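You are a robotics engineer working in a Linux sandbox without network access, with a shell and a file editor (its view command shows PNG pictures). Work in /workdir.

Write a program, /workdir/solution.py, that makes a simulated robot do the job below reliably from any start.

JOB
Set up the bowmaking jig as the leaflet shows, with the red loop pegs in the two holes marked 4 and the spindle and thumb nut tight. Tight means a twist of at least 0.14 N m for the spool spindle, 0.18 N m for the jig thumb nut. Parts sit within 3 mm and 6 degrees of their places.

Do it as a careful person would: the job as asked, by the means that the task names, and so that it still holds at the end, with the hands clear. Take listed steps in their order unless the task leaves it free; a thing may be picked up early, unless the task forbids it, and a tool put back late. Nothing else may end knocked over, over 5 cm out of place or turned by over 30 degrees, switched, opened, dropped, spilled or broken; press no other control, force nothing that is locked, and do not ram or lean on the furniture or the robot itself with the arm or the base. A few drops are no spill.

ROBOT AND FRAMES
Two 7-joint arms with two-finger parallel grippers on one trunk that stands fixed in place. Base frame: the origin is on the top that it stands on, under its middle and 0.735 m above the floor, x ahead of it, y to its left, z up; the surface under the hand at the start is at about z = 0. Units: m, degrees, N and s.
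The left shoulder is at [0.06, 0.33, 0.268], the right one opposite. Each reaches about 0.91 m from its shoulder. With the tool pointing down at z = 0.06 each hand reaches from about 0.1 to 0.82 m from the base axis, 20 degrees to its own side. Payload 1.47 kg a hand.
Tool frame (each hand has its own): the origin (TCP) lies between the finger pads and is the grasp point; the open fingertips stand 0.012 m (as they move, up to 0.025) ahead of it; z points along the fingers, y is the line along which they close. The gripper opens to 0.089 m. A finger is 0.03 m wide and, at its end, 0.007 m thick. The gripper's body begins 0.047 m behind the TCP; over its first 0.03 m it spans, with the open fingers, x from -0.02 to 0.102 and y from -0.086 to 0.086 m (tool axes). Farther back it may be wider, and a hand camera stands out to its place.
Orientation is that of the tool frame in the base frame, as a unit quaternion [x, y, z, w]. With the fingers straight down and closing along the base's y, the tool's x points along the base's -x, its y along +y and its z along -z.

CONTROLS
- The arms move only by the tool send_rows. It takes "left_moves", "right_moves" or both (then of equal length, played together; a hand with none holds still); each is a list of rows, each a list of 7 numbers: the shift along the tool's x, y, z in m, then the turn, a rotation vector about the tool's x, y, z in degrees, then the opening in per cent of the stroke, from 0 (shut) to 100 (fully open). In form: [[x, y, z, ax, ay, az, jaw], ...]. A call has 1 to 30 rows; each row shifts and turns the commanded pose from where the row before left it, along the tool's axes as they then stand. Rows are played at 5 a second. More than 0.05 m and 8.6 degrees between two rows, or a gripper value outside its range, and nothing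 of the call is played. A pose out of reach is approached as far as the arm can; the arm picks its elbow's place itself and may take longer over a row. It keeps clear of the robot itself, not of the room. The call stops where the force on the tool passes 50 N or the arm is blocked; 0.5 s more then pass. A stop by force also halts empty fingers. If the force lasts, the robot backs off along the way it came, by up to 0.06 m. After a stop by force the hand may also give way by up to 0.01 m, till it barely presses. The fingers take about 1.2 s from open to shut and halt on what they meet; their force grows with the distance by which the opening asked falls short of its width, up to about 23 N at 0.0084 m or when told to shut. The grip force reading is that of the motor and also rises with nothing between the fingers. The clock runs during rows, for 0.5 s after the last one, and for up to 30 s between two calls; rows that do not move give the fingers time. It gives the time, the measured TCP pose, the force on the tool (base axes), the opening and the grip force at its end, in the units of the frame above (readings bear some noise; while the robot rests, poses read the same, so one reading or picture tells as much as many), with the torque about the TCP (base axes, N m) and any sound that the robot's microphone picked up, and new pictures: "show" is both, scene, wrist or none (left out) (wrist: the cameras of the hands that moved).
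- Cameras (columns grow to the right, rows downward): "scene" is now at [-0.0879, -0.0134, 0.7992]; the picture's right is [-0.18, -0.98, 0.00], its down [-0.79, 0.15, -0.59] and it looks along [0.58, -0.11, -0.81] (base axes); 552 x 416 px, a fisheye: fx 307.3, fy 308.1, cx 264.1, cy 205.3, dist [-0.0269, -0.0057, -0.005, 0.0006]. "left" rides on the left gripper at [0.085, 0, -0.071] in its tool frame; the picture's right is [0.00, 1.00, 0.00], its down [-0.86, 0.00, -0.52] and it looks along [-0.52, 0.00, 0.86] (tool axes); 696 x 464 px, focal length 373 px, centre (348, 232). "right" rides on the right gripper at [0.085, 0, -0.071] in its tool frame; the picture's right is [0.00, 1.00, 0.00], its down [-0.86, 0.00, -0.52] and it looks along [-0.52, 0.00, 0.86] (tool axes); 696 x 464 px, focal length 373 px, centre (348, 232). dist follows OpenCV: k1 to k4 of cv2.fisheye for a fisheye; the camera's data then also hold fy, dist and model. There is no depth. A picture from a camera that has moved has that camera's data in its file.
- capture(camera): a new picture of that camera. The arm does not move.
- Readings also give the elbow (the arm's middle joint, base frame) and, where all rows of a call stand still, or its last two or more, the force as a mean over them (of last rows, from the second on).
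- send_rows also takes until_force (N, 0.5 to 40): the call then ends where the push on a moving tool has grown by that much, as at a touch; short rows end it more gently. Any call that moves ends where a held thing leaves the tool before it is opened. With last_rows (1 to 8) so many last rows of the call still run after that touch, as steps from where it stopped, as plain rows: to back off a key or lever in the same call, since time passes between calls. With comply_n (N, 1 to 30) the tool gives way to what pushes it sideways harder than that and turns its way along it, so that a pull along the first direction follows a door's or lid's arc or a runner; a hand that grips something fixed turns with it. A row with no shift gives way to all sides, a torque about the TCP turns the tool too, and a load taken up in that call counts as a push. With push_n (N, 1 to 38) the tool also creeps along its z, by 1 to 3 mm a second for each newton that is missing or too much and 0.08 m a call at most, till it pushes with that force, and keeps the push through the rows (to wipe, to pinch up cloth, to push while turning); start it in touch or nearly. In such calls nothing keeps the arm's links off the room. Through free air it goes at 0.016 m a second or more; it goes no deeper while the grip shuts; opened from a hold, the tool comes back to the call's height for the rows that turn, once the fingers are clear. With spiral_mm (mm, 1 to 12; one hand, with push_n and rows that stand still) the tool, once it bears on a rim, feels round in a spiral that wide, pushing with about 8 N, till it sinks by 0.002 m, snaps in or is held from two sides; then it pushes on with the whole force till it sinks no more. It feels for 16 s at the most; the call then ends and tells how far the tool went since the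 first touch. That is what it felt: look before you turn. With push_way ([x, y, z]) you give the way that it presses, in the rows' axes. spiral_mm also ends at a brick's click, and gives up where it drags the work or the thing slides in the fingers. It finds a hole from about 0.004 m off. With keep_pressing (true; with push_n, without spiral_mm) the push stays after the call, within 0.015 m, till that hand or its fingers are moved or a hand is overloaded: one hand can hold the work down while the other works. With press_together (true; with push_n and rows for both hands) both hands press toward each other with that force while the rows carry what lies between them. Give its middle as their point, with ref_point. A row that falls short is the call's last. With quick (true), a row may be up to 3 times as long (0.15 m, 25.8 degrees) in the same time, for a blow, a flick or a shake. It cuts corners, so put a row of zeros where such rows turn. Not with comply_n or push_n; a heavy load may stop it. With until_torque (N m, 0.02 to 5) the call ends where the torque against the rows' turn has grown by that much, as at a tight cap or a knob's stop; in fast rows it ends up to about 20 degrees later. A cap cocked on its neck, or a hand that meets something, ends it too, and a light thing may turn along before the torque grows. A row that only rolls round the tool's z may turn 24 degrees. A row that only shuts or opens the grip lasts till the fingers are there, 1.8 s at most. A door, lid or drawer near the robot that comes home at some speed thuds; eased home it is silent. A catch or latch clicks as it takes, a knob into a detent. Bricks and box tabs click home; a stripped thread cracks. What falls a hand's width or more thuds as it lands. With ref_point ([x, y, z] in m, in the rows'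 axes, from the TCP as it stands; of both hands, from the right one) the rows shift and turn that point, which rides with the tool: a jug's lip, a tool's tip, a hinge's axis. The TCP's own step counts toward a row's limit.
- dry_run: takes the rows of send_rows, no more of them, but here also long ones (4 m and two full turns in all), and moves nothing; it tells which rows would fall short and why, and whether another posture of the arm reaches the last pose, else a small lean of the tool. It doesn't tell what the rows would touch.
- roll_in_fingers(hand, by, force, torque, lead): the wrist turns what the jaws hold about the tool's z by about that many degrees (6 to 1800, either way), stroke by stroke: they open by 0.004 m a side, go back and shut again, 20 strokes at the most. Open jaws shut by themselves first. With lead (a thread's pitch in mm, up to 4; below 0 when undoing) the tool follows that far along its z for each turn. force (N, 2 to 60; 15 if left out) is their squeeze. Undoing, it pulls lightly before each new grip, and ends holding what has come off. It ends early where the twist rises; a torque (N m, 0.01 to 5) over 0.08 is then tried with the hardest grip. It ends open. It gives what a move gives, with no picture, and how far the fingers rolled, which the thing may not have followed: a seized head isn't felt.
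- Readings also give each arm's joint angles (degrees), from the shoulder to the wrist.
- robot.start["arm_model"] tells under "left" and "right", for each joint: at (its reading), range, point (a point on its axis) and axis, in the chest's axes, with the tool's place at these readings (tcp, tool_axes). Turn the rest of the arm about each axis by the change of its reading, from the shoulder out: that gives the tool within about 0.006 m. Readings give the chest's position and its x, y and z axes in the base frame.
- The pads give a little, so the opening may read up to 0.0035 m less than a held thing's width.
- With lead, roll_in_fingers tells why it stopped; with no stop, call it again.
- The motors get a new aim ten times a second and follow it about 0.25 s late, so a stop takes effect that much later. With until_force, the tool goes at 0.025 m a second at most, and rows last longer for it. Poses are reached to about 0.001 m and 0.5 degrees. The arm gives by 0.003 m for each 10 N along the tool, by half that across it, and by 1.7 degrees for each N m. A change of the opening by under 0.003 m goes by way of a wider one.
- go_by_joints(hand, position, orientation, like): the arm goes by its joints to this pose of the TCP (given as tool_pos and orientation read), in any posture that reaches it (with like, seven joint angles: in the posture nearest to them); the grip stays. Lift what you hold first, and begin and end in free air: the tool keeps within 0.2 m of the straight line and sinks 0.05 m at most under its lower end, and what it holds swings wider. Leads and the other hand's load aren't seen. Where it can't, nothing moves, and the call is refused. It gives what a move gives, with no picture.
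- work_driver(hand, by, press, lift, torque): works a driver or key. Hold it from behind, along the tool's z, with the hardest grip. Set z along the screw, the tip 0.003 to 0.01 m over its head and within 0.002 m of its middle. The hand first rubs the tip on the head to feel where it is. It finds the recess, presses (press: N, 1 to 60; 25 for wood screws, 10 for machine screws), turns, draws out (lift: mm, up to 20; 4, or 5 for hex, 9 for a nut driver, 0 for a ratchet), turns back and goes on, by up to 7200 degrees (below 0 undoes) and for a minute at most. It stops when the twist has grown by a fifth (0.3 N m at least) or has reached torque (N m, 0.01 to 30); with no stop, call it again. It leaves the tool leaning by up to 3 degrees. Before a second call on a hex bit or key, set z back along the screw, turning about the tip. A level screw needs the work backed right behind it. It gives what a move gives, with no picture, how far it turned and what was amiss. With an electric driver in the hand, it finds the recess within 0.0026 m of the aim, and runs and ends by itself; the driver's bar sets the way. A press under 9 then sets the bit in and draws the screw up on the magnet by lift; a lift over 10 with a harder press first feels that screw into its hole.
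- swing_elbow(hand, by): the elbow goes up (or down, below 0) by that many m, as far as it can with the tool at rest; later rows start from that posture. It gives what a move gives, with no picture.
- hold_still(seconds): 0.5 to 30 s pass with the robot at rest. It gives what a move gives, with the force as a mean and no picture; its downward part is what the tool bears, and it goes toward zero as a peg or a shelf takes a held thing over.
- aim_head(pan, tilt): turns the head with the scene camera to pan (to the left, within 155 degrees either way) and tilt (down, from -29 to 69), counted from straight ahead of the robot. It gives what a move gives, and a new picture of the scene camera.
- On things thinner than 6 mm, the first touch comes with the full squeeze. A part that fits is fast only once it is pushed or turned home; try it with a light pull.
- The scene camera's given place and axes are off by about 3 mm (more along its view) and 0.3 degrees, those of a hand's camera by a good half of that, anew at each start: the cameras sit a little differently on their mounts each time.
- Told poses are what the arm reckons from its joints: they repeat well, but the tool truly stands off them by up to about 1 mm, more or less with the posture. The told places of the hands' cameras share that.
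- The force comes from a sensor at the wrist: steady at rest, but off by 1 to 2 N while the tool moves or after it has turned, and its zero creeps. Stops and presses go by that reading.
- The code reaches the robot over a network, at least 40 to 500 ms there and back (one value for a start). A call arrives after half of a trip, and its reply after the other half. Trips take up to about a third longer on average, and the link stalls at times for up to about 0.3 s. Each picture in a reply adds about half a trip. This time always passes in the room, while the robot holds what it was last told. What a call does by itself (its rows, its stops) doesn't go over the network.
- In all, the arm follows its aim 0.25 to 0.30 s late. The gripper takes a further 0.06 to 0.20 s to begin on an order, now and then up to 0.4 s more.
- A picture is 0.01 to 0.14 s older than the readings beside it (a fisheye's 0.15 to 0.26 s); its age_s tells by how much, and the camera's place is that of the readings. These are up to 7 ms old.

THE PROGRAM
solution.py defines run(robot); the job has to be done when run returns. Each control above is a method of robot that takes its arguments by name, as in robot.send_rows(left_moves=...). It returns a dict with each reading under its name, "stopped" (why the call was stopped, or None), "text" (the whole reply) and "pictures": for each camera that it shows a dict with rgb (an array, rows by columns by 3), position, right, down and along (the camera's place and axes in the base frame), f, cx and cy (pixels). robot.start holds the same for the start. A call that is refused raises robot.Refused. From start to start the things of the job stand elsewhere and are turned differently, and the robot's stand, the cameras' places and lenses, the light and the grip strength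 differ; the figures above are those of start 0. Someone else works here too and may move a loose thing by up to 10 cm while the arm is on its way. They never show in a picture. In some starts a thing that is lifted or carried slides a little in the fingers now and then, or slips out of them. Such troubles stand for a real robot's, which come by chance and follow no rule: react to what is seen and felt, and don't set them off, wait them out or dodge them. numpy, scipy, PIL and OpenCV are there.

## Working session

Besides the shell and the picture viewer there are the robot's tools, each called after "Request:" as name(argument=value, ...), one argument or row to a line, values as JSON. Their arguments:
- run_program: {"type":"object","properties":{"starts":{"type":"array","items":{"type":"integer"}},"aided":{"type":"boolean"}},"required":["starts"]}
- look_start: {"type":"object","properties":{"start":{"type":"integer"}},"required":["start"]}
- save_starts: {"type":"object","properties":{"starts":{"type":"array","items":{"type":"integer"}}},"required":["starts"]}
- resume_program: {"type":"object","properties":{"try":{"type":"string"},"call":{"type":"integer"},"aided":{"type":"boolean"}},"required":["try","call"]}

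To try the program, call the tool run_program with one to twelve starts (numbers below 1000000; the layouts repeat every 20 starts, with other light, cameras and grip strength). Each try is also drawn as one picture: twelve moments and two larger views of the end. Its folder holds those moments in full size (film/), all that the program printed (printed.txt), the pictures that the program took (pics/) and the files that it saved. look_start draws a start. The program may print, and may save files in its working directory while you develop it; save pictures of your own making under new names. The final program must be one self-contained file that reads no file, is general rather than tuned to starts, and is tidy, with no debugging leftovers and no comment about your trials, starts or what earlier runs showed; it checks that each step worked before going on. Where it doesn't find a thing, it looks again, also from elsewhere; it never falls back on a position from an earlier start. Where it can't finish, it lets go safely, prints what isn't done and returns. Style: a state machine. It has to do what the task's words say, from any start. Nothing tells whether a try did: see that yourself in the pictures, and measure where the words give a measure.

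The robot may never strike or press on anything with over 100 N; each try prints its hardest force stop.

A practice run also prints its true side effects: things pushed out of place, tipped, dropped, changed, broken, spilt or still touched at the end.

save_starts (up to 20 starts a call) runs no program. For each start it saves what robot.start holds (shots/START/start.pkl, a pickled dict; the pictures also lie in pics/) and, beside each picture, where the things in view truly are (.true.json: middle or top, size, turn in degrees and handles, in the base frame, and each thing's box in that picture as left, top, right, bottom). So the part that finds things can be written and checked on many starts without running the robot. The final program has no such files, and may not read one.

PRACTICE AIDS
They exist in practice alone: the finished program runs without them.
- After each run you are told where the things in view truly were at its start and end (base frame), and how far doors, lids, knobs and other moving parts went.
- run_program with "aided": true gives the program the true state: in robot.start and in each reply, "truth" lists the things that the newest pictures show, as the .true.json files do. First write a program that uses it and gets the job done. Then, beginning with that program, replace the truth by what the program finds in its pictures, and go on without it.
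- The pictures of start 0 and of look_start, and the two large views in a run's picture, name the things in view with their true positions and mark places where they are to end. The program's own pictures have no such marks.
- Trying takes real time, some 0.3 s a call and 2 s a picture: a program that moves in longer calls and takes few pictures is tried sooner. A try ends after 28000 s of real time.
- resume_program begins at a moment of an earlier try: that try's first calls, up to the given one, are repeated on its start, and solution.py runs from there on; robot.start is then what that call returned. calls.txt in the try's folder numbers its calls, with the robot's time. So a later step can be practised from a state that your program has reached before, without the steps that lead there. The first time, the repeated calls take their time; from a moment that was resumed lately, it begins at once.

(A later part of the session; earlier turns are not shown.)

Request:
run_program(
  starts=[140,141,142,143,144,145,146,147,148,149,150,151],
)

```text
start 140: the program ran to its end; ended at 1219 s after 455 calls; force stops 0; side effects: none; picture: runs/029_start140/film.png
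truly, at the start (base frame, m): tall dowel middle [0.481, 0.31, 0.072], turned -90.0 degrees; tall dowel middle [0.481, 0.25, 0.072], turned -90.0 degrees; loop peg middle [0.311, 0.18, 0.047], turned -90.0 degrees; loop peg middle [0.311, 0.12, 0.047], turned -90.0 degrees; wide ribbon spool middle [0.293, -0.16, 0.03], turned -1.0 degrees; tension washer middle [0.514, -0.234, 0.014], turned -163.0 degrees; spool spindle middle [0.516, -0.331, 0.047], turned 6.0 degrees; jig thumb nut middle [0.426, -0.345, 0.015], turned 78.0 degrees; bowmaking jig middle [0.43, -0.01, 0.027], turned -90.0 degrees; jig project board middle [0.498, -0.01, 0.015], turned -90.0 degrees; leaflet middle [0.684, -0.01, 0.142], turned -90.0 degrees
truly, at the end (base frame, m): tall dowel middle [0.44, 0.03, 0.078], turned -90.0 degrees; tall dowel middle [0.421, 0.03, 0.078], turned -75.0 degrees; loop peg middle [0.43, 0.132, 0.053], turned -57.0 degrees; loop peg middle [0.431, -0.072, 0.053], turned -150.0 degrees; wide ribbon spool middle [0.431, -0.155, 0.071], turned -37.0 degrees; tension washer middle [0.431, -0.155, 0.097], turned 175.0 degrees; spool spindle middle [0.43, -0.155, 0.074], turned 6.0 degrees; jig thumb nut middle [0.43, -0.155, 0.107], turned 53.0 degrees; thin jute mesh roll middle [0.638, 0.57, 0.031], turned 0.0 degrees
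Done: first dowel in its centre hole.
Done: second dowel in its centre hole.
Done: first loop peg in a hole marked 4.
Done: second loop peg in a hole marked 4.
The spindle stands a twist of 0.21 N m.
Done: spindle tight on the stud.
Done: spool on the spindle.
Done: washer on the spool.
The thumb nut stands a twist of 0.25 N m.
Done: thumb nut tight on the spindle.
The jig is set up.

start 141: the program ran to its end; ended at 1302 s after 586 calls; force stops 0; side effects: none; picture: runs/029_start141/film.png
truly, at the start (base frame, m): tall dowel middle [0.431, 0.26, 0.072], turned -90.0 degrees; tall dowel middle [0.431, 0.2, 0.072], turned -90.0 degrees; loop peg middle [0.261, 0.13, 0.047], turned -90.0 degrees; loop peg middle [0.261, 0.07, 0.047], turned -90.0 degrees; wide ribbon spool middle [0.32, -0.438, 0.03], turned 84.0 degrees; tension washer middle [0.173, -0.292, 0.014], turned 25.0 degrees; spool spindle middle [0.504, -0.048, 0.047], turned -169.0 degrees; jig thumb nut middle [0.265, -0.281, 0.015], turned 61.0 degrees; bowmaking jig middle [0.38, -0.06, 0.027], turned -90.0 degrees; leaflet middle [0.634, -0.06, 0.142], turned -90.0 degrees; jig project board middle [0.448, -0.06, 0.015], turned -90.0 degrees
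truly, at the end (base frame, m): tall dowel middle [0.389, -0.02, 0.078], turned -75.0 degrees; tall dowel middle [0.371, -0.02, 0.078], turned -75.0 degrees; loop peg middle [0.38, 0.082, 0.053], turned -45.0 degrees; loop peg middle [0.38, -0.122, 0.053], turned -150.0 degrees; wide ribbon spool middle [0.38, -0.206, 0.071], turned 108.0 degrees; tension washer middle [0.38, -0.205, 0.097], turned -116.0 degrees; spool spindle middle [0.379, -0.205, 0.074], turned 116.0 degrees; jig thumb nut middle [0.379, -0.205, 0.107], turned 114.0 degrees; thin jute mesh roll middle [0.588, 0.52, 0.031], turned 0.0 degrees
Done: first dowel in its centre hole.
Done: second dowel in its centre hole.
Done: first loop peg in a hole marked 4.
Done: second loop peg in a hole marked 4.
The spindle stands a twist of 0.21 N m.
Done: spindle tight on the stud.
Done: spool on the spindle.
MEASURE: the part slipped out of the fingers
Done: washer on the spool.
The thumb nut stands a twist of 0.25 N m.
Done: thumb nut tight on the spindle.
The jig is set up.

start 142: the program ran to its end; ended at 1283 s after 499 calls; force stops 0; side effects: none; picture: runs/029_start142/film.png
truly, at the start (base frame, m): tall dowel middle [0.481, 0.21, 0.072], turned -90.0 degrees; tall dowel middle [0.481, 0.15, 0.072], turned -90.0 degrees; loop peg middle [0.311, 0.08, 0.047], turned -90.0 degrees; loop peg middle [0.311, 0.02, 0.047], turned -90.0 degrees; wide ribbon spool middle [0.299, -0.38, 0.03], turned 144.0 degrees; tension washer middle [0.539, -0.109, 0.014], turned 58.0 degrees; spool spindle middle [0.258, -0.223, 0.047], turned 87.0 degrees; jig thumb nut middle [0.266, -0.023, 0.015], turned 135.0 degrees; bowmaking jig middle [0.43, -0.11, 0.027], turned -90.0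 degrees; jig project board middle [0.498, -0.11, 0.015], turned -90.0 degrees; leaflet middle [0.684, -0.11, 0.142], turned -90.0 degrees
truly, at the end (base frame, m): tall dowel middle [0.44, -0.071, 0.078], turned -76.0 degrees; tall dowel middle [0.421, -0.07, 0.078], turned -59.0 degrees; loop peg middle [0.43, 0.031, 0.053], turned -45.0 degrees; loop peg middle [0.43, -0.172, 0.053], turned -147.0 degrees; wide ribbon spool middle [0.431, -0.255, 0.071], turned 152.0 degrees; tension washer middle [0.43, -0.255, 0.097], turned -5.0 degrees; spool spindle middle [0.43, -0.255, 0.074], turned 57.0 degrees; jig thumb nut middle [0.43, -0.255, 0.107], turned 50.0 degrees; thin jute mesh roll middle [0.638, 0.47, 0.031], turned 0.0 degrees
Done: first dowel in its centre hole.
Done: second dowel in its centre hole.
Done: first loop peg in a hole marked 4.
Done: second loop peg in a hole marked 4.
The spindle stands a twist of 0.21 N m.
Done: spindle tight on the stud.
Done: spool on the spindle.
Done: washer on the spool.
The thumb nut stands a twist of 0.25 N m.
Done: thumb nut tight on the spindle.
The jig is set up.

start 143: the program ran to its end; ended at 1164 s after 457 calls; force stops 0; side effects: none; picture: runs/029_start143/film.png
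truly, at the start (base frame, m): tall dowel middle [0.48, 0.36, 0.072], turned -90.0 degrees; tall dowel middle [0.48, 0.3, 0.072], turned -90.0 degrees; loop peg middle [0.31, 0.23, 0.047], turned -90.0 degrees; loop peg middle [0.31, 0.17, 0.047], turned -90.0 degrees; wide ribbon spool middle [0.399, -0.216, 0.03], turned -14.0 degrees; tension washer middle [0.278, -0.277, 0.014], turned 101.0 degrees; spool spindle middle [0.544, -0.021, 0.047], turned -56.0 degrees; jig thumb nut middle [0.352, -0.051, 0.015], turned -170.0 degrees; bowmaking jig middle [0.43, 0.04, 0.027], turned -90.0 degrees; jig project board middle [0.498, 0.04, 0.015], turned -90.0 degrees; leaflet middle [0.684, 0.04, 0.142], turned -90.0 degrees
truly, at the end (base frame, m): tall dowel middle [0.439, 0.08, 0.078], turned -90.0 degrees; tall dowel middle [0.421, 0.08, 0.078], turned -90.0 degrees; loop peg middle [0.431, 0.181, 0.053], turned -75.0 degrees; loop peg middle [0.43, -0.021, 0.053], turned -60.0 degrees; wide ribbon spool middle [0.431, -0.105, 0.071], turned -31.0 degrees; tension washer middle [0.43, -0.105, 0.097], turned 82.0 degrees; spool spindle middle [0.43, -0.105, 0.074], turned -131.0 degrees; jig thumb nut middle [0.43, -0.105, 0.107], turned 3.0 degrees; thin jute mesh roll middle [0.638, 0.62, 0.031], turned 0.0 degrees; bowmaking jig middle [0.43, 0.04, 0.027], turned -90.0 degrees
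Done: first dowel in its centre hole.
Done: second dowel in its centre hole.
Done: first loop peg in a hole marked 4.
Done: second loop peg in a hole marked 4.
The spindle stands a twist of 0.21 N m.
Done: spindle tight on the stud.
Done: spool on the spindle.
Done: washer on the spool.
The thumb nut stands a twist of 0.25 N m.
Done: thumb nut tight on the spindle.
The jig is set up.

start 144: the program ran to its end; ended at 1320 s after 651 calls; force stops 0; side effects: none; picture: runs/029_start144/film.png
truly, at the start (base frame, m): tall dowel middle [0.431, 0.26, 0.072], turned -90.0 degrees; tall dowel middle [0.431, 0.2, 0.072], turned -90.0 degrees; loop peg middle [0.261, 0.13, 0.047], turned -90.0 degrees; loop peg middle [0.261, 0.07, 0.047], turned -90.0 degrees; wide ribbon spool middle [0.39, -0.449, 0.03], turned -141.0 degrees; tension washer middle [0.153, -0.192, 0.011], turned -28.0 degrees; spool spindle middle [0.198, -0.25, 0.047], turned 75.0 degrees; jig thumb nut middle [0.202, -0.325, 0.015], turned 141.0 degrees; bowmaking jig middle [0.38, -0.06, 0.027], turned -90.0 degrees; jig project board middle [0.448, -0.06, 0.015], turned -90.0 degrees; leaflet middle [0.634, -0.06, 0.142], turned -90.0 degrees
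truly, at the end (base frame, m): tall dowel middle [0.39, -0.021, 0.078], turned -75.0 degrees; tall dowel middle [0.371, -0.02, 0.078], turned -75.0 degrees; loop peg middle [0.381, 0.082, 0.053], turned -45.0 degrees; loop peg middle [0.38, -0.122, 0.053], turned -149.0 degrees; wide ribbon spool middle [0.381, -0.206, 0.071], turned -129.0 degrees; tension washer middle [0.381, -0.205, 0.097], turned -36.0 degrees; spool spindle middle [0.38, -0.205, 0.074], turned -31.0 degrees; jig thumb nut middle [0.38, -0.205, 0.107], turned 132.0 degrees; thin jute mesh roll middle [0.588, 0.52, 0.031], turned 0.0 degrees
Done: first dowel in its centre hole.
Done: second dowel in its centre hole.
Done: first loop peg in a hole marked 4.
Done: second loop peg in a hole marked 4.
The spindle stands a twist of 0.21 N m.
Done: spindle tight on the stud.
Done: spool on the spindle.
Done: washer on the spool.
The thumb nut stands a twist of 0.25 N m.
Done: thumb nut tight on the spindle.
The jig is set up.

start 145: the program ran to its end; ended at 1292 s after 499 calls; force stops 0; side effects: none; picture: runs/029_start145/film.png
truly, at the start (base frame, m): tall dowel middle [0.43, 0.36, 0.072], turned -90.0 degrees; tall dowel middle [0.43, 0.3, 0.072], turned -90.0 degrees; loop peg middle [0.26, 0.23, 0.047], turned -90.0 degrees; loop peg middle [0.26, 0.17, 0.047], turned -90.0 degrees; wide ribbon spool middle [0.148, -0.134, 0.027], turned -116.0 degrees; tension washer middle [0.381, -0.217, 0.014], turned -8.0 degrees; spool spindle middle [0.361, -0.298, 0.047], turned -51.0 degrees; jig thumb nut middle [0.274, 0.028, 0.015], turned 53.0 degrees; bowmaking jig middle [0.38, 0.04, 0.027], turned -90.0 degrees; jig project board middle [0.448, 0.04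, 0.015], turned -90.0 degrees; leaflet middle [0.634, 0.04, 0.142], turned -90.0 degrees
truly, at the end (base frame, m): tall dowel middle [0.371, 0.08, 0.078], turned -90.0 degrees; loop peg middle [0.381, 0.182, 0.053], turned -59.0 degrees; loop peg middle [0.38, -0.022, 0.053], turned -166.0 degrees; wide ribbon spool middle [0.379, -0.106, 0.071], turned 104.0 degrees; jig thumb nut middle [0.38, -0.105, 0.107], turned -60.0 degrees; thin jute mesh roll middle [0.588, 0.62, 0.031], turned 0.0 degrees; bowmaking jig middle [0.38, 0.04, 0.027], turned -90.0 degrees
Done: first dowel in its centre hole.
Done: second dowel in its centre hole.
Done: first loop peg in a hole marked 4.
Done: second loop peg in a hole marked 4.
The spindle stands a twist of 0.21 N m.
Done: spindle tight on the stud.
Done: spool on the spindle.
Done: washer on the spool.
The thumb nut stands a twist of 0.24 N m.
Done: thumb nut tight on the spindle.
The jig is set up.

start 146: the program ran to its end; ended at 1562 s after 564 calls; force stops 0; side effects: none; picture: runs/029_start146/film.png
truly, at the start (base frame, m): tall dowel middle [0.431, 0.31, 0.072], turned -90.0 degrees; tall dowel middle [0.431, 0.25, 0.072], turned -90.0 degrees; loop peg middle [0.261, 0.18, 0.047], turned -90.0 degrees; loop peg middle [0.261, 0.12, 0.047], turned -90.0 degrees; wide ribbon spool middle [0.355, -0.275, 0.03], turned 166.0 degrees; tension washer middle [0.265, 0.232, 0.014], turned 6.0 degrees; spool spindle middle [0.088, -0.182, 0.011], turned -138.0 degrees; jig thumb nut middle [0.241, -0.219, 0.015], turned -41.0 degrees; bowmaking jig middle [0.38, -0.01, 0.027], turned -90.0 degrees; jig project board middle [0.448, -0.01, 0.015], turned -90.0 degrees; leaflet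 middle [0.634, -0.01, 0.142], turned -90.0 degrees
truly, at the end (base frame, m): tall dowel middle [0.39, 0.03, 0.078], turned -90.0 degrees; tall dowel middle [0.372, 0.03, 0.078], turned -75.0 degrees; loop peg middle [0.381, 0.132, 0.053], turned -59.0 degrees; loop peg middle [0.38, -0.071, 0.053], turned -150.0 degrees; wide ribbon spool middle [0.381, -0.155, 0.071], turned 149.0 degrees; tension washer middle [0.381, -0.155, 0.097], turned -72.0 degrees; spool spindle middle [0.38, -0.155, 0.074], turned 6.0 degrees; jig thumb nut middle [0.38, -0.155, 0.107], turned 1.0 degrees; thin jute mesh roll middle [0.588, 0.57, 0.031], turned 0.0 degrees
Done: first dowel in its centre hole.
Done: second dowel in its centre hole.
Done: first loop peg in a hole marked 4.
Done: second loop peg in a hole marked 4.
SET_DOWN: no way across is clear
The spindle stands a twist of 0.21 N m.
Done: spindle tight on the stud.
Done: spool on the spindle.
Done: washer on the spool.
The thumb nut stands a twist of 0.25 N m.
Done: thumb nut tight on the spindle.
The jig is set up.

start 147: the program ran to its end; ended at 1144 s after 466 calls; force stops 0; side effects: none; picture: runs/029_start147/film.png
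truly, at the start (base frame, m): tall dowel middle [0.481, 0.31, 0.072], turned -90.0 degrees; tall dowel middle [0.481, 0.25, 0.072], turned -90.0 degrees; loop peg middle [0.311, 0.18, 0.047], turned -90.0 degrees; loop peg middle [0.311, 0.12, 0.047], turned -90.0 degrees; wide ribbon spool middle [0.534, -0.169, 0.03], turned -106.0 degrees; tension washer middle [0.294, -0.256, 0.014], turned -136.0 degrees; spool spindle middle [0.44, -0.321, 0.047], turned 36.0 degrees; jig thumb nut middle [0.237, -0.12, 0.015], turned 110.0 degrees; bowmaking jig middle [0.43, -0.01, 0.027], turned -90.0 degrees; jig project board middle [0.498, -0.01, 0.015], turned -90.0 degrees; leaflet middle [0.684, -0.01, 0.142], turned -90.0 degrees
truly, at the end (base frame, m): tall dowel middle [0.44, 0.029, 0.078], turned -90.0 degrees; tall dowel middle [0.421, 0.029, 0.078], turned -75.0 degrees; loop peg middle [0.431, 0.131, 0.053], turned -60.0 degrees; loop peg middle [0.43, -0.072, 0.053], turned -149.0 degrees; wide ribbon spool middle [0.431, -0.156, 0.071], turned -106.0 degrees; tension washer middle [0.43, -0.156, 0.097], turned -149.0 degrees; spool spindle middle [0.43, -0.155, 0.074], turned 36.0 degrees; jig thumb nut middle [0.43, -0.155, 0.107], turned 45.0 degrees; thin jute mesh roll middle [0.638, 0.57, 0.031], turned 0.0 degrees
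Done: first dowel in its centre hole.
Done: second dowel in its centre hole.
Done: first loop peg in a hole marked 4.
Done: second loop peg in a hole marked 4.
The spindle stands a twist of 0.21 N m.
Done: spindle tight on the stud.
Done: spool on the spindle.
Done: washer on the spool.
The thumb nut stands a twist of 0.25 N m.
Done: thumb nut tight on the spindle.
The jig is set up.

start 148: the program ran to its end; ended at 1221 s after 492 calls; force stops 0; side effects: none; picture: runs/029_start148/film.png
truly, at the start (base frame, m): tall dowel middle [0.48, 0.36, 0.072], turned -90.0 degrees; tall dowel middle [0.48, 0.3, 0.072], turned -90.0 degrees; loop peg middle [0.31, 0.23, 0.047], turned -90.0 degrees; loop peg middle [0.31, 0.17, 0.047], turned -90.0 degrees; wide ribbon spool middle [0.515, -0.345, 0.03], turned -18.0 degrees; tension washer middle [0.204, 0.018, 0.011], turned -86.0 degrees; spool spindle middle [0.55, 0.054, 0.047], turned 38.0 degrees; jig thumb nut middle [0.265, -0.155, 0.015], turned 75.0 degrees; bowmaking jig middle [0.43, 0.04, 0.027], turned -90.0 degrees; jig project board middle [0.498, 0.04, 0.015], turned -90.0 degrees; leaflet middle [0.684, 0.04, 0.142], turned -90.0 degrees; thin jute mesh roll middle [0.638, 0.62, 0.031], turned 0.0 degrees
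truly, at the end (base frame, m): tall dowel middle [0.439, 0.08, 0.078], turned -90.0 degrees; tall dowel middle [0.421, 0.08, 0.078], turned -74.0 degrees; loop peg middle [0.431, 0.181, 0.053], turned -76.0 degrees; loop peg middle [0.43, -0.021, 0.053], turned -60.0 degrees; wide ribbon spool middle [0.431, -0.105, 0.071], turned -20.0 degrees; tension washer middle [0.43, -0.105, 0.097], turned -92.0 degrees; spool spindle middle [0.43, -0.105, 0.074], turned -37.0 degrees; jig thumb nut middle [0.43, -0.105, 0.107], turned 11.0 degrees; thin jute mesh roll middle [0.638, 0.62, 0.031], turned 0.0 degrees; bowmaking jig middle [0.43, 0.04, 0.027], turned -90.0 degrees
Done: first dowel in its centre hole.
Done: second dowel in its centre hole.
Done: first loop peg in a hole marked 4.
Done: second loop peg in a hole marked 4.
The spindle stands a twist of 0.21 N m.
Done: spindle tight on the stud.
Done: spool on the spindle.
Done: washer on the spool.
The thumb nut stands a twist of 0.25 N m.
Done: thumb nut tight on the spindle.
The jig is set up.

start 149: the program ran to its end; ended at 1335 s after 457 calls; force stops 0; side effects: none; picture: runs/029_start149/film.png
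truly, at the start (base frame, m): tall dowel middle [0.481, 0.31, 0.072], turned -90.0 degrees; tall dowel middle [0.481, 0.25, 0.072], turned -90.0 degrees; loop peg middle [0.311, 0.18, 0.047], turned -90.0 degrees; loop peg middle [0.311, 0.12, 0.047], turned -90.0 degrees; wide ribbon spool middle [0.418, -0.256, 0.03], turned 118.0 degrees; tension washer middle [0.538, 0.026, 0.014], turned -64.0 degrees; spool spindle middle [0.53, -0.104, 0.047], turned 129.0 degrees; jig thumb nut middle [0.465, -0.381, 0.015], turned -80.0 degrees; bowmaking jig middle [0.43, -0.01, 0.027], turned -90.0 degrees; jig project board middle [0.498, -0.01, 0.015], turned -90.0 degrees; leaflet middle [0.684, -0.01, 0.142], turned -90.0 degrees
truly, at the end (base frame, m): tall dowel middle [0.439, 0.03, 0.078], turned -99.0 degrees; tall dowel middle [0.421, 0.03, 0.078], turned -76.0 degrees; loop peg middle [0.431, 0.132, 0.053], turned -61.0 degrees; loop peg middle [0.43, -0.072, 0.053], turned -148.0 degrees; wide ribbon spool middle [0.431, -0.155, 0.071], turned 101.0 degrees; tension washer middle [0.43, -0.155, 0.097], turned -141.0 degrees; spool spindle middle [0.43, -0.155, 0.074], turned 83.0 degrees; jig thumb nut middle [0.43, -0.155, 0.107], turned -93.0 degrees; thin jute mesh roll middle [0.638, 0.57, 0.031], turned 0.0 degrees
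Done: first dowel in its centre hole.
Done: second dowel in its centre hole.
Done: first loop peg in a hole marked 4.
Done: second loop peg in a hole marked 4.
The spindle stands a twist of 0.21 N m.
Done: spindle tight on the stud.
Done: spool on the spindle.
Done: washer on the spool.
The thumb nut stands a twist of 0.25 N m.
Done: thumb nut tight on the spindle.
The jig is set up.

start 150: the program ran to its end; ended at 1143 s after 462 calls; force stops 0; side effects: none; picture: runs/029_start150/film.png
truly, at the start (base frame, m): tall dowel middle [0.431, 0.36, 0.072], turned -90.0 degrees; tall dowel middle [0.431, 0.3, 0.072], turned -90.0 degrees; loop peg middle [0.261, 0.23, 0.047], turned -90.0 degrees; loop peg middle [0.261, 0.17, 0.047], turned -90.0 degrees; wide ribbon spool middle [0.481, -0.081, 0.03], turned 152.0 degrees; tension washer middle [0.314, -0.333, 0.014], turned -85.0 degrees; spool spindle middle [0.504, 0.003, 0.047], turned 23.0 degrees; jig thumb nut middle [0.219, 0.145, 0.015], turned -88.0 degrees; leaflet middle [0.634, 0.04, 0.142], turned -90.0 degrees; bowmaking jig middle [0.381, 0.04, 0.027], turned -90.0 degrees; jig project board middle [0.448, 0.04, 0.015], turned -90.0 degrees; thin jute mesh roll middle [0.588, 0.62, 0.031], turned 0.0 degrees
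truly, at the end (base frame, m): tall dowel middle [0.389, 0.08, 0.078], turned -90.0 degrees; tall dowel middle [0.371, 0.08, 0.078], turned -90.0 degrees; loop peg middle [0.38, 0.181, 0.053], turned -60.0 degrees; loop peg middle [0.38, -0.022, 0.053], turned -166.0 degrees; wide ribbon spool middle [0.381, -0.105, 0.071], turned 60.0 degrees; tension washer middle [0.379, -0.106, 0.097], turned -87.0 degrees; spool spindle middle [0.38, -0.105, 0.074], turned -53.0 degrees; jig thumb nut middle [0.38, -0.105, 0.107], turned -154.0 degrees; thin jute mesh roll middle [0.588, 0.62, 0.031], turned 0.0 degrees; bowmaking jig middle [0.38, 0.04, 0.027], turned -90.0 degrees
Done: first dowel in its centre hole.
Done: second dowel in its centre hole.
Done: first loop peg in a hole marked 4.
Done: second loop peg in a hole marked 4.
The spindle stands a twist of 0.21 N m.
Done: spindle tight on the stud.
Done: spool on the spindle.
Done: washer on the spool.
The thumb nut stands a twist of 0.25 N m.
Done: thumb nut tight on the spindle.
The jig is set up.

start 151: the program ran to its end; ended at 1229 s after 486 calls; force stops 0; side effects: none; picture: runs/029_start151/film.png
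truly, at the start (base frame, m): tall dowel middle [0.431, 0.36, 0.072], turned -90.0 degrees; tall dowel middle [0.431, 0.3, 0.072], turned -90.0 degrees; loop peg middle [0.261, 0.23, 0.047], turned -90.0 degrees; loop peg middle [0.261, 0.17, 0.047], turned -90.0 degrees; wide ribbon spool middle [0.289, -0.251, 0.03], turned 149.0 degrees; tension washer middle [0.306, -0.338, 0.014], turned -106.0 degrees; spool spindle middle [0.363, -0.302, 0.047], turned 145.0 degrees; jig thumb nut middle [0.156, -0.036, 0.013], turned -45.0 degrees; bowmaking jig middle [0.381, 0.04, 0.027], turned -90.0 degrees; leaflet middle [0.634, 0.04, 0.142], turned -90.0 degrees; jig project board middle [0.448, 0.04, 0.015], turned -90.0 degrees
truly, at the end (base frame, m): tall dowel middle [0.389, 0.08, 0.078], turned -91.0 degrees; tall dowel middle [0.371, 0.08, 0.078], turned -90.0 degrees; loop peg middle [0.38, 0.181, 0.053], turned -60.0 degrees; loop peg middle [0.38, -0.022, 0.053], turned -166.0 degrees; wide ribbon spool middle [0.379, -0.105, 0.071], turned 134.0 degrees; tension washer middle [0.379, -0.105, 0.097], turned -109.0 degrees; spool spindle middle [0.379, -0.105, 0.074], turned 145.0 degrees; jig thumb nut middle [0.379, -0.105, 0.107], turned -54.0 degrees; thin jute mesh roll middle [0.588, 0.62, 0.031], turned 0.0 degrees; bowmaking jig middle [0.38, 0.04, 0.027], turned -90.0 degrees
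Done: first dowel in its centre hole.
Done: second dowel in its centre hole.
Done: first loop peg in a hole marked 4.
Done: second loop peg in a hole marked 4.
The spindle stands a twist of 0.21 N m.
Done: spindle tight on the stud.
Done: spool on the spindle.
Done: washer on the spool.
The thumb nut stands a twist of 0.25 N m.
Done: thumb nut tight on the spindle.
The jig is set up.
```

View /workdir/runs/029_start145/film.png

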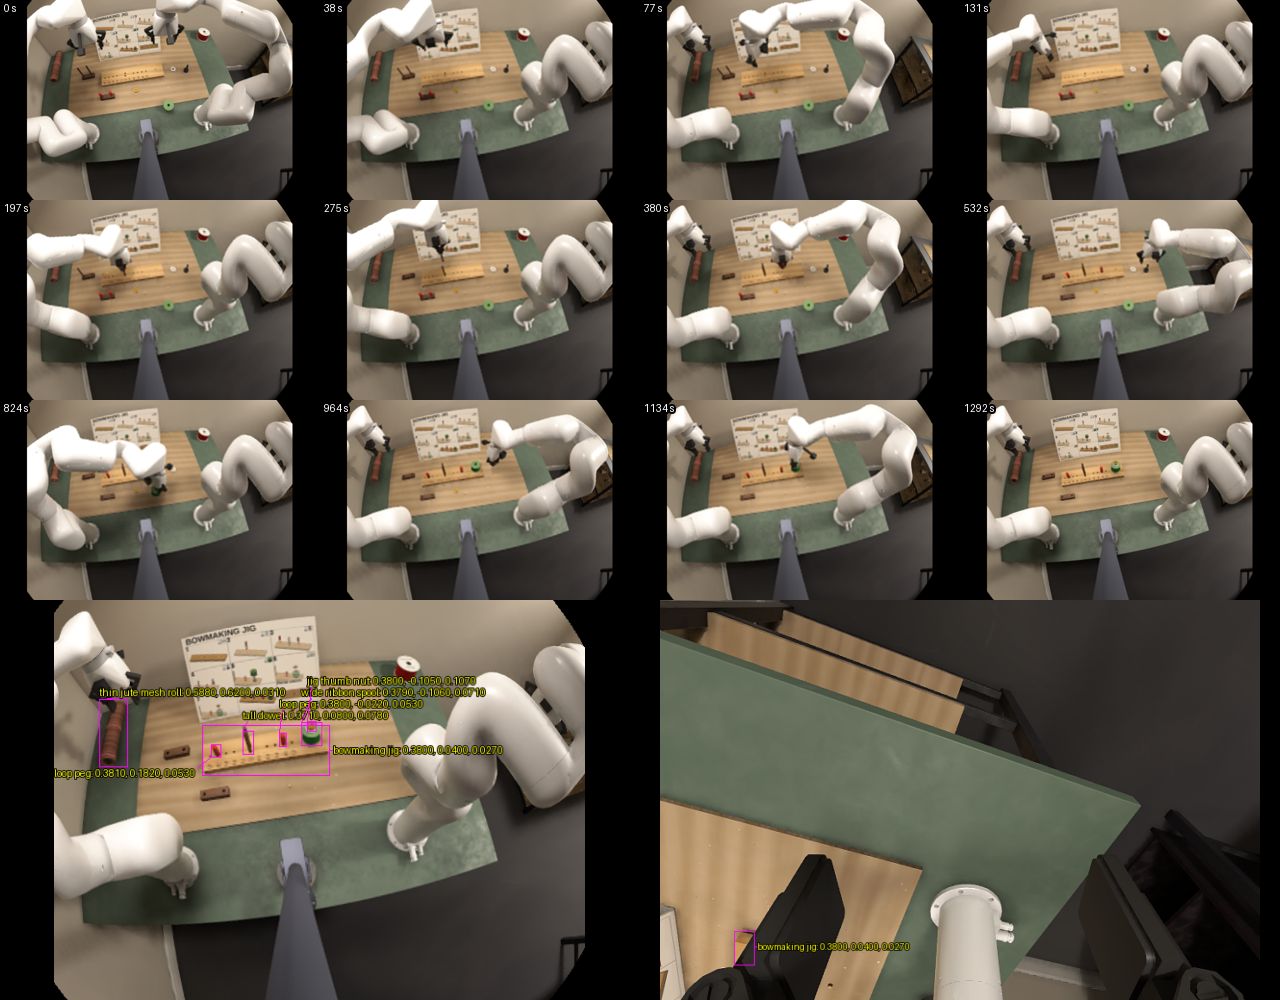

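View /workdir/runs/029_start146/film.png

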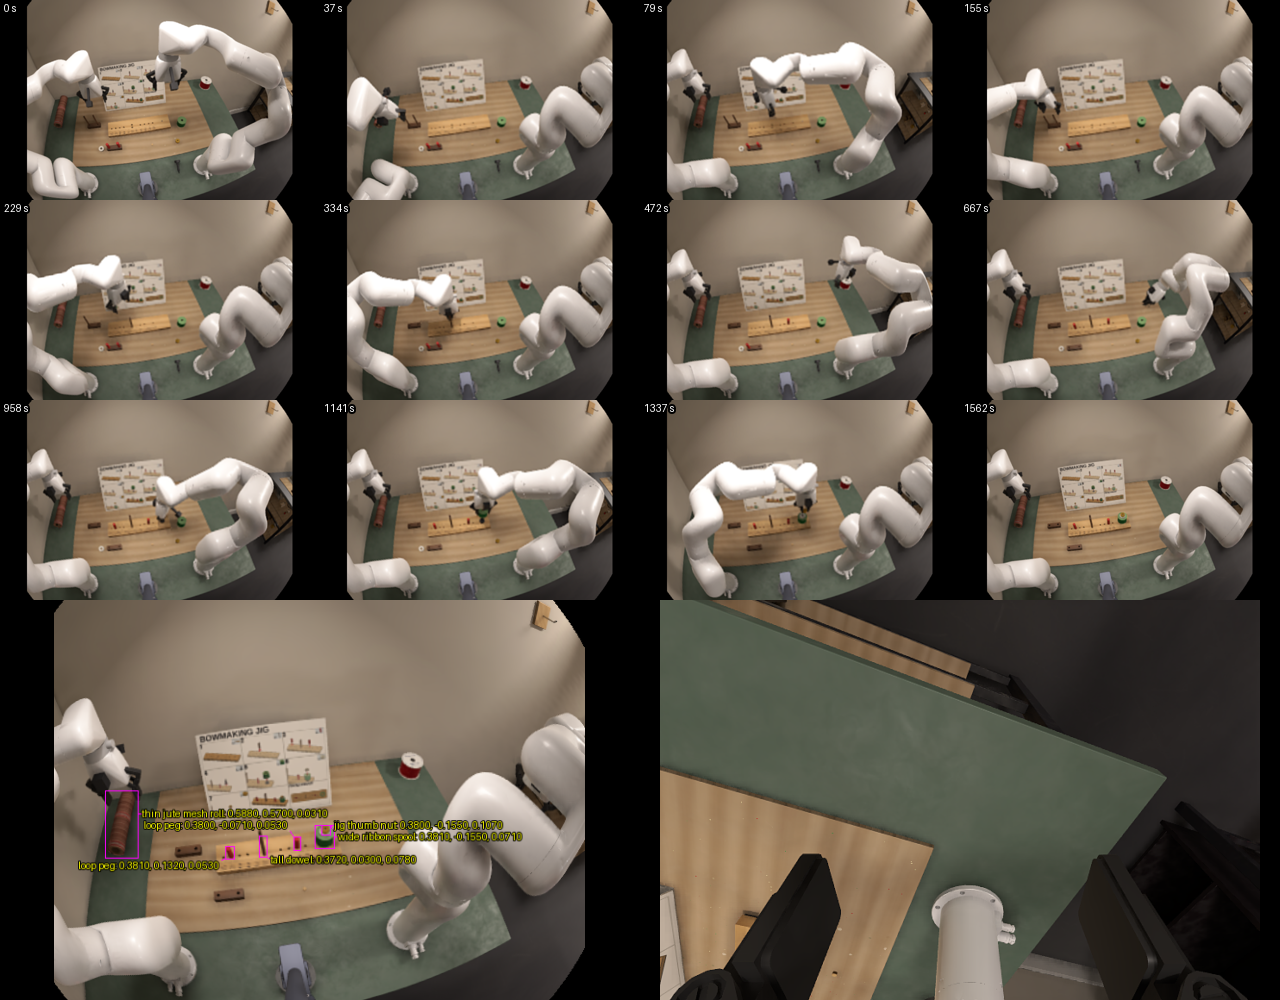

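```bash
cd /workdir; ls runs/029_start145 runs/029_start145/film; ls runs/029_start145/pics | tail -6; df -h . | tail -1
```

```text
runs/029_start145:
calls.txt
film
film.png
pics
printed.txt
solution.py

runs/029_start145/film:
00_0s.png
01_38s.png
02_77s.png
03_131s.png
04_197s.png
05_275s.png
06_380s.png
07_532s.png
08_824s.png
09_964s.png
10_1134s.png
11_1292s.png
522_right.json
522_right.png
546_right.json
546_right.png
551_right.json
551_right.png
/dev/vda        252G   14G   69G  17% /
```

```bash
cd /workdir; python3 -c "
from PIL import Image
a=[Image.open(f'runs/029_start145/pics/{n}_right.png') for n in (546,551)]
o=Image.new('RGB',(1392,464))
for i,x in enumerate(a): o.paste(x,(696*i,0))
o.save('/tmp/e145.png')"; grep -n -i -E "slip|left the tool|thud" runs/029_start141/calls.txt | head; sed -n 1,3p runs/029_start141/calls.txt
```

```text
1 3.7 s go_by_joints
2 7.4 s go_by_joints
3 8.5 s hold_still
```

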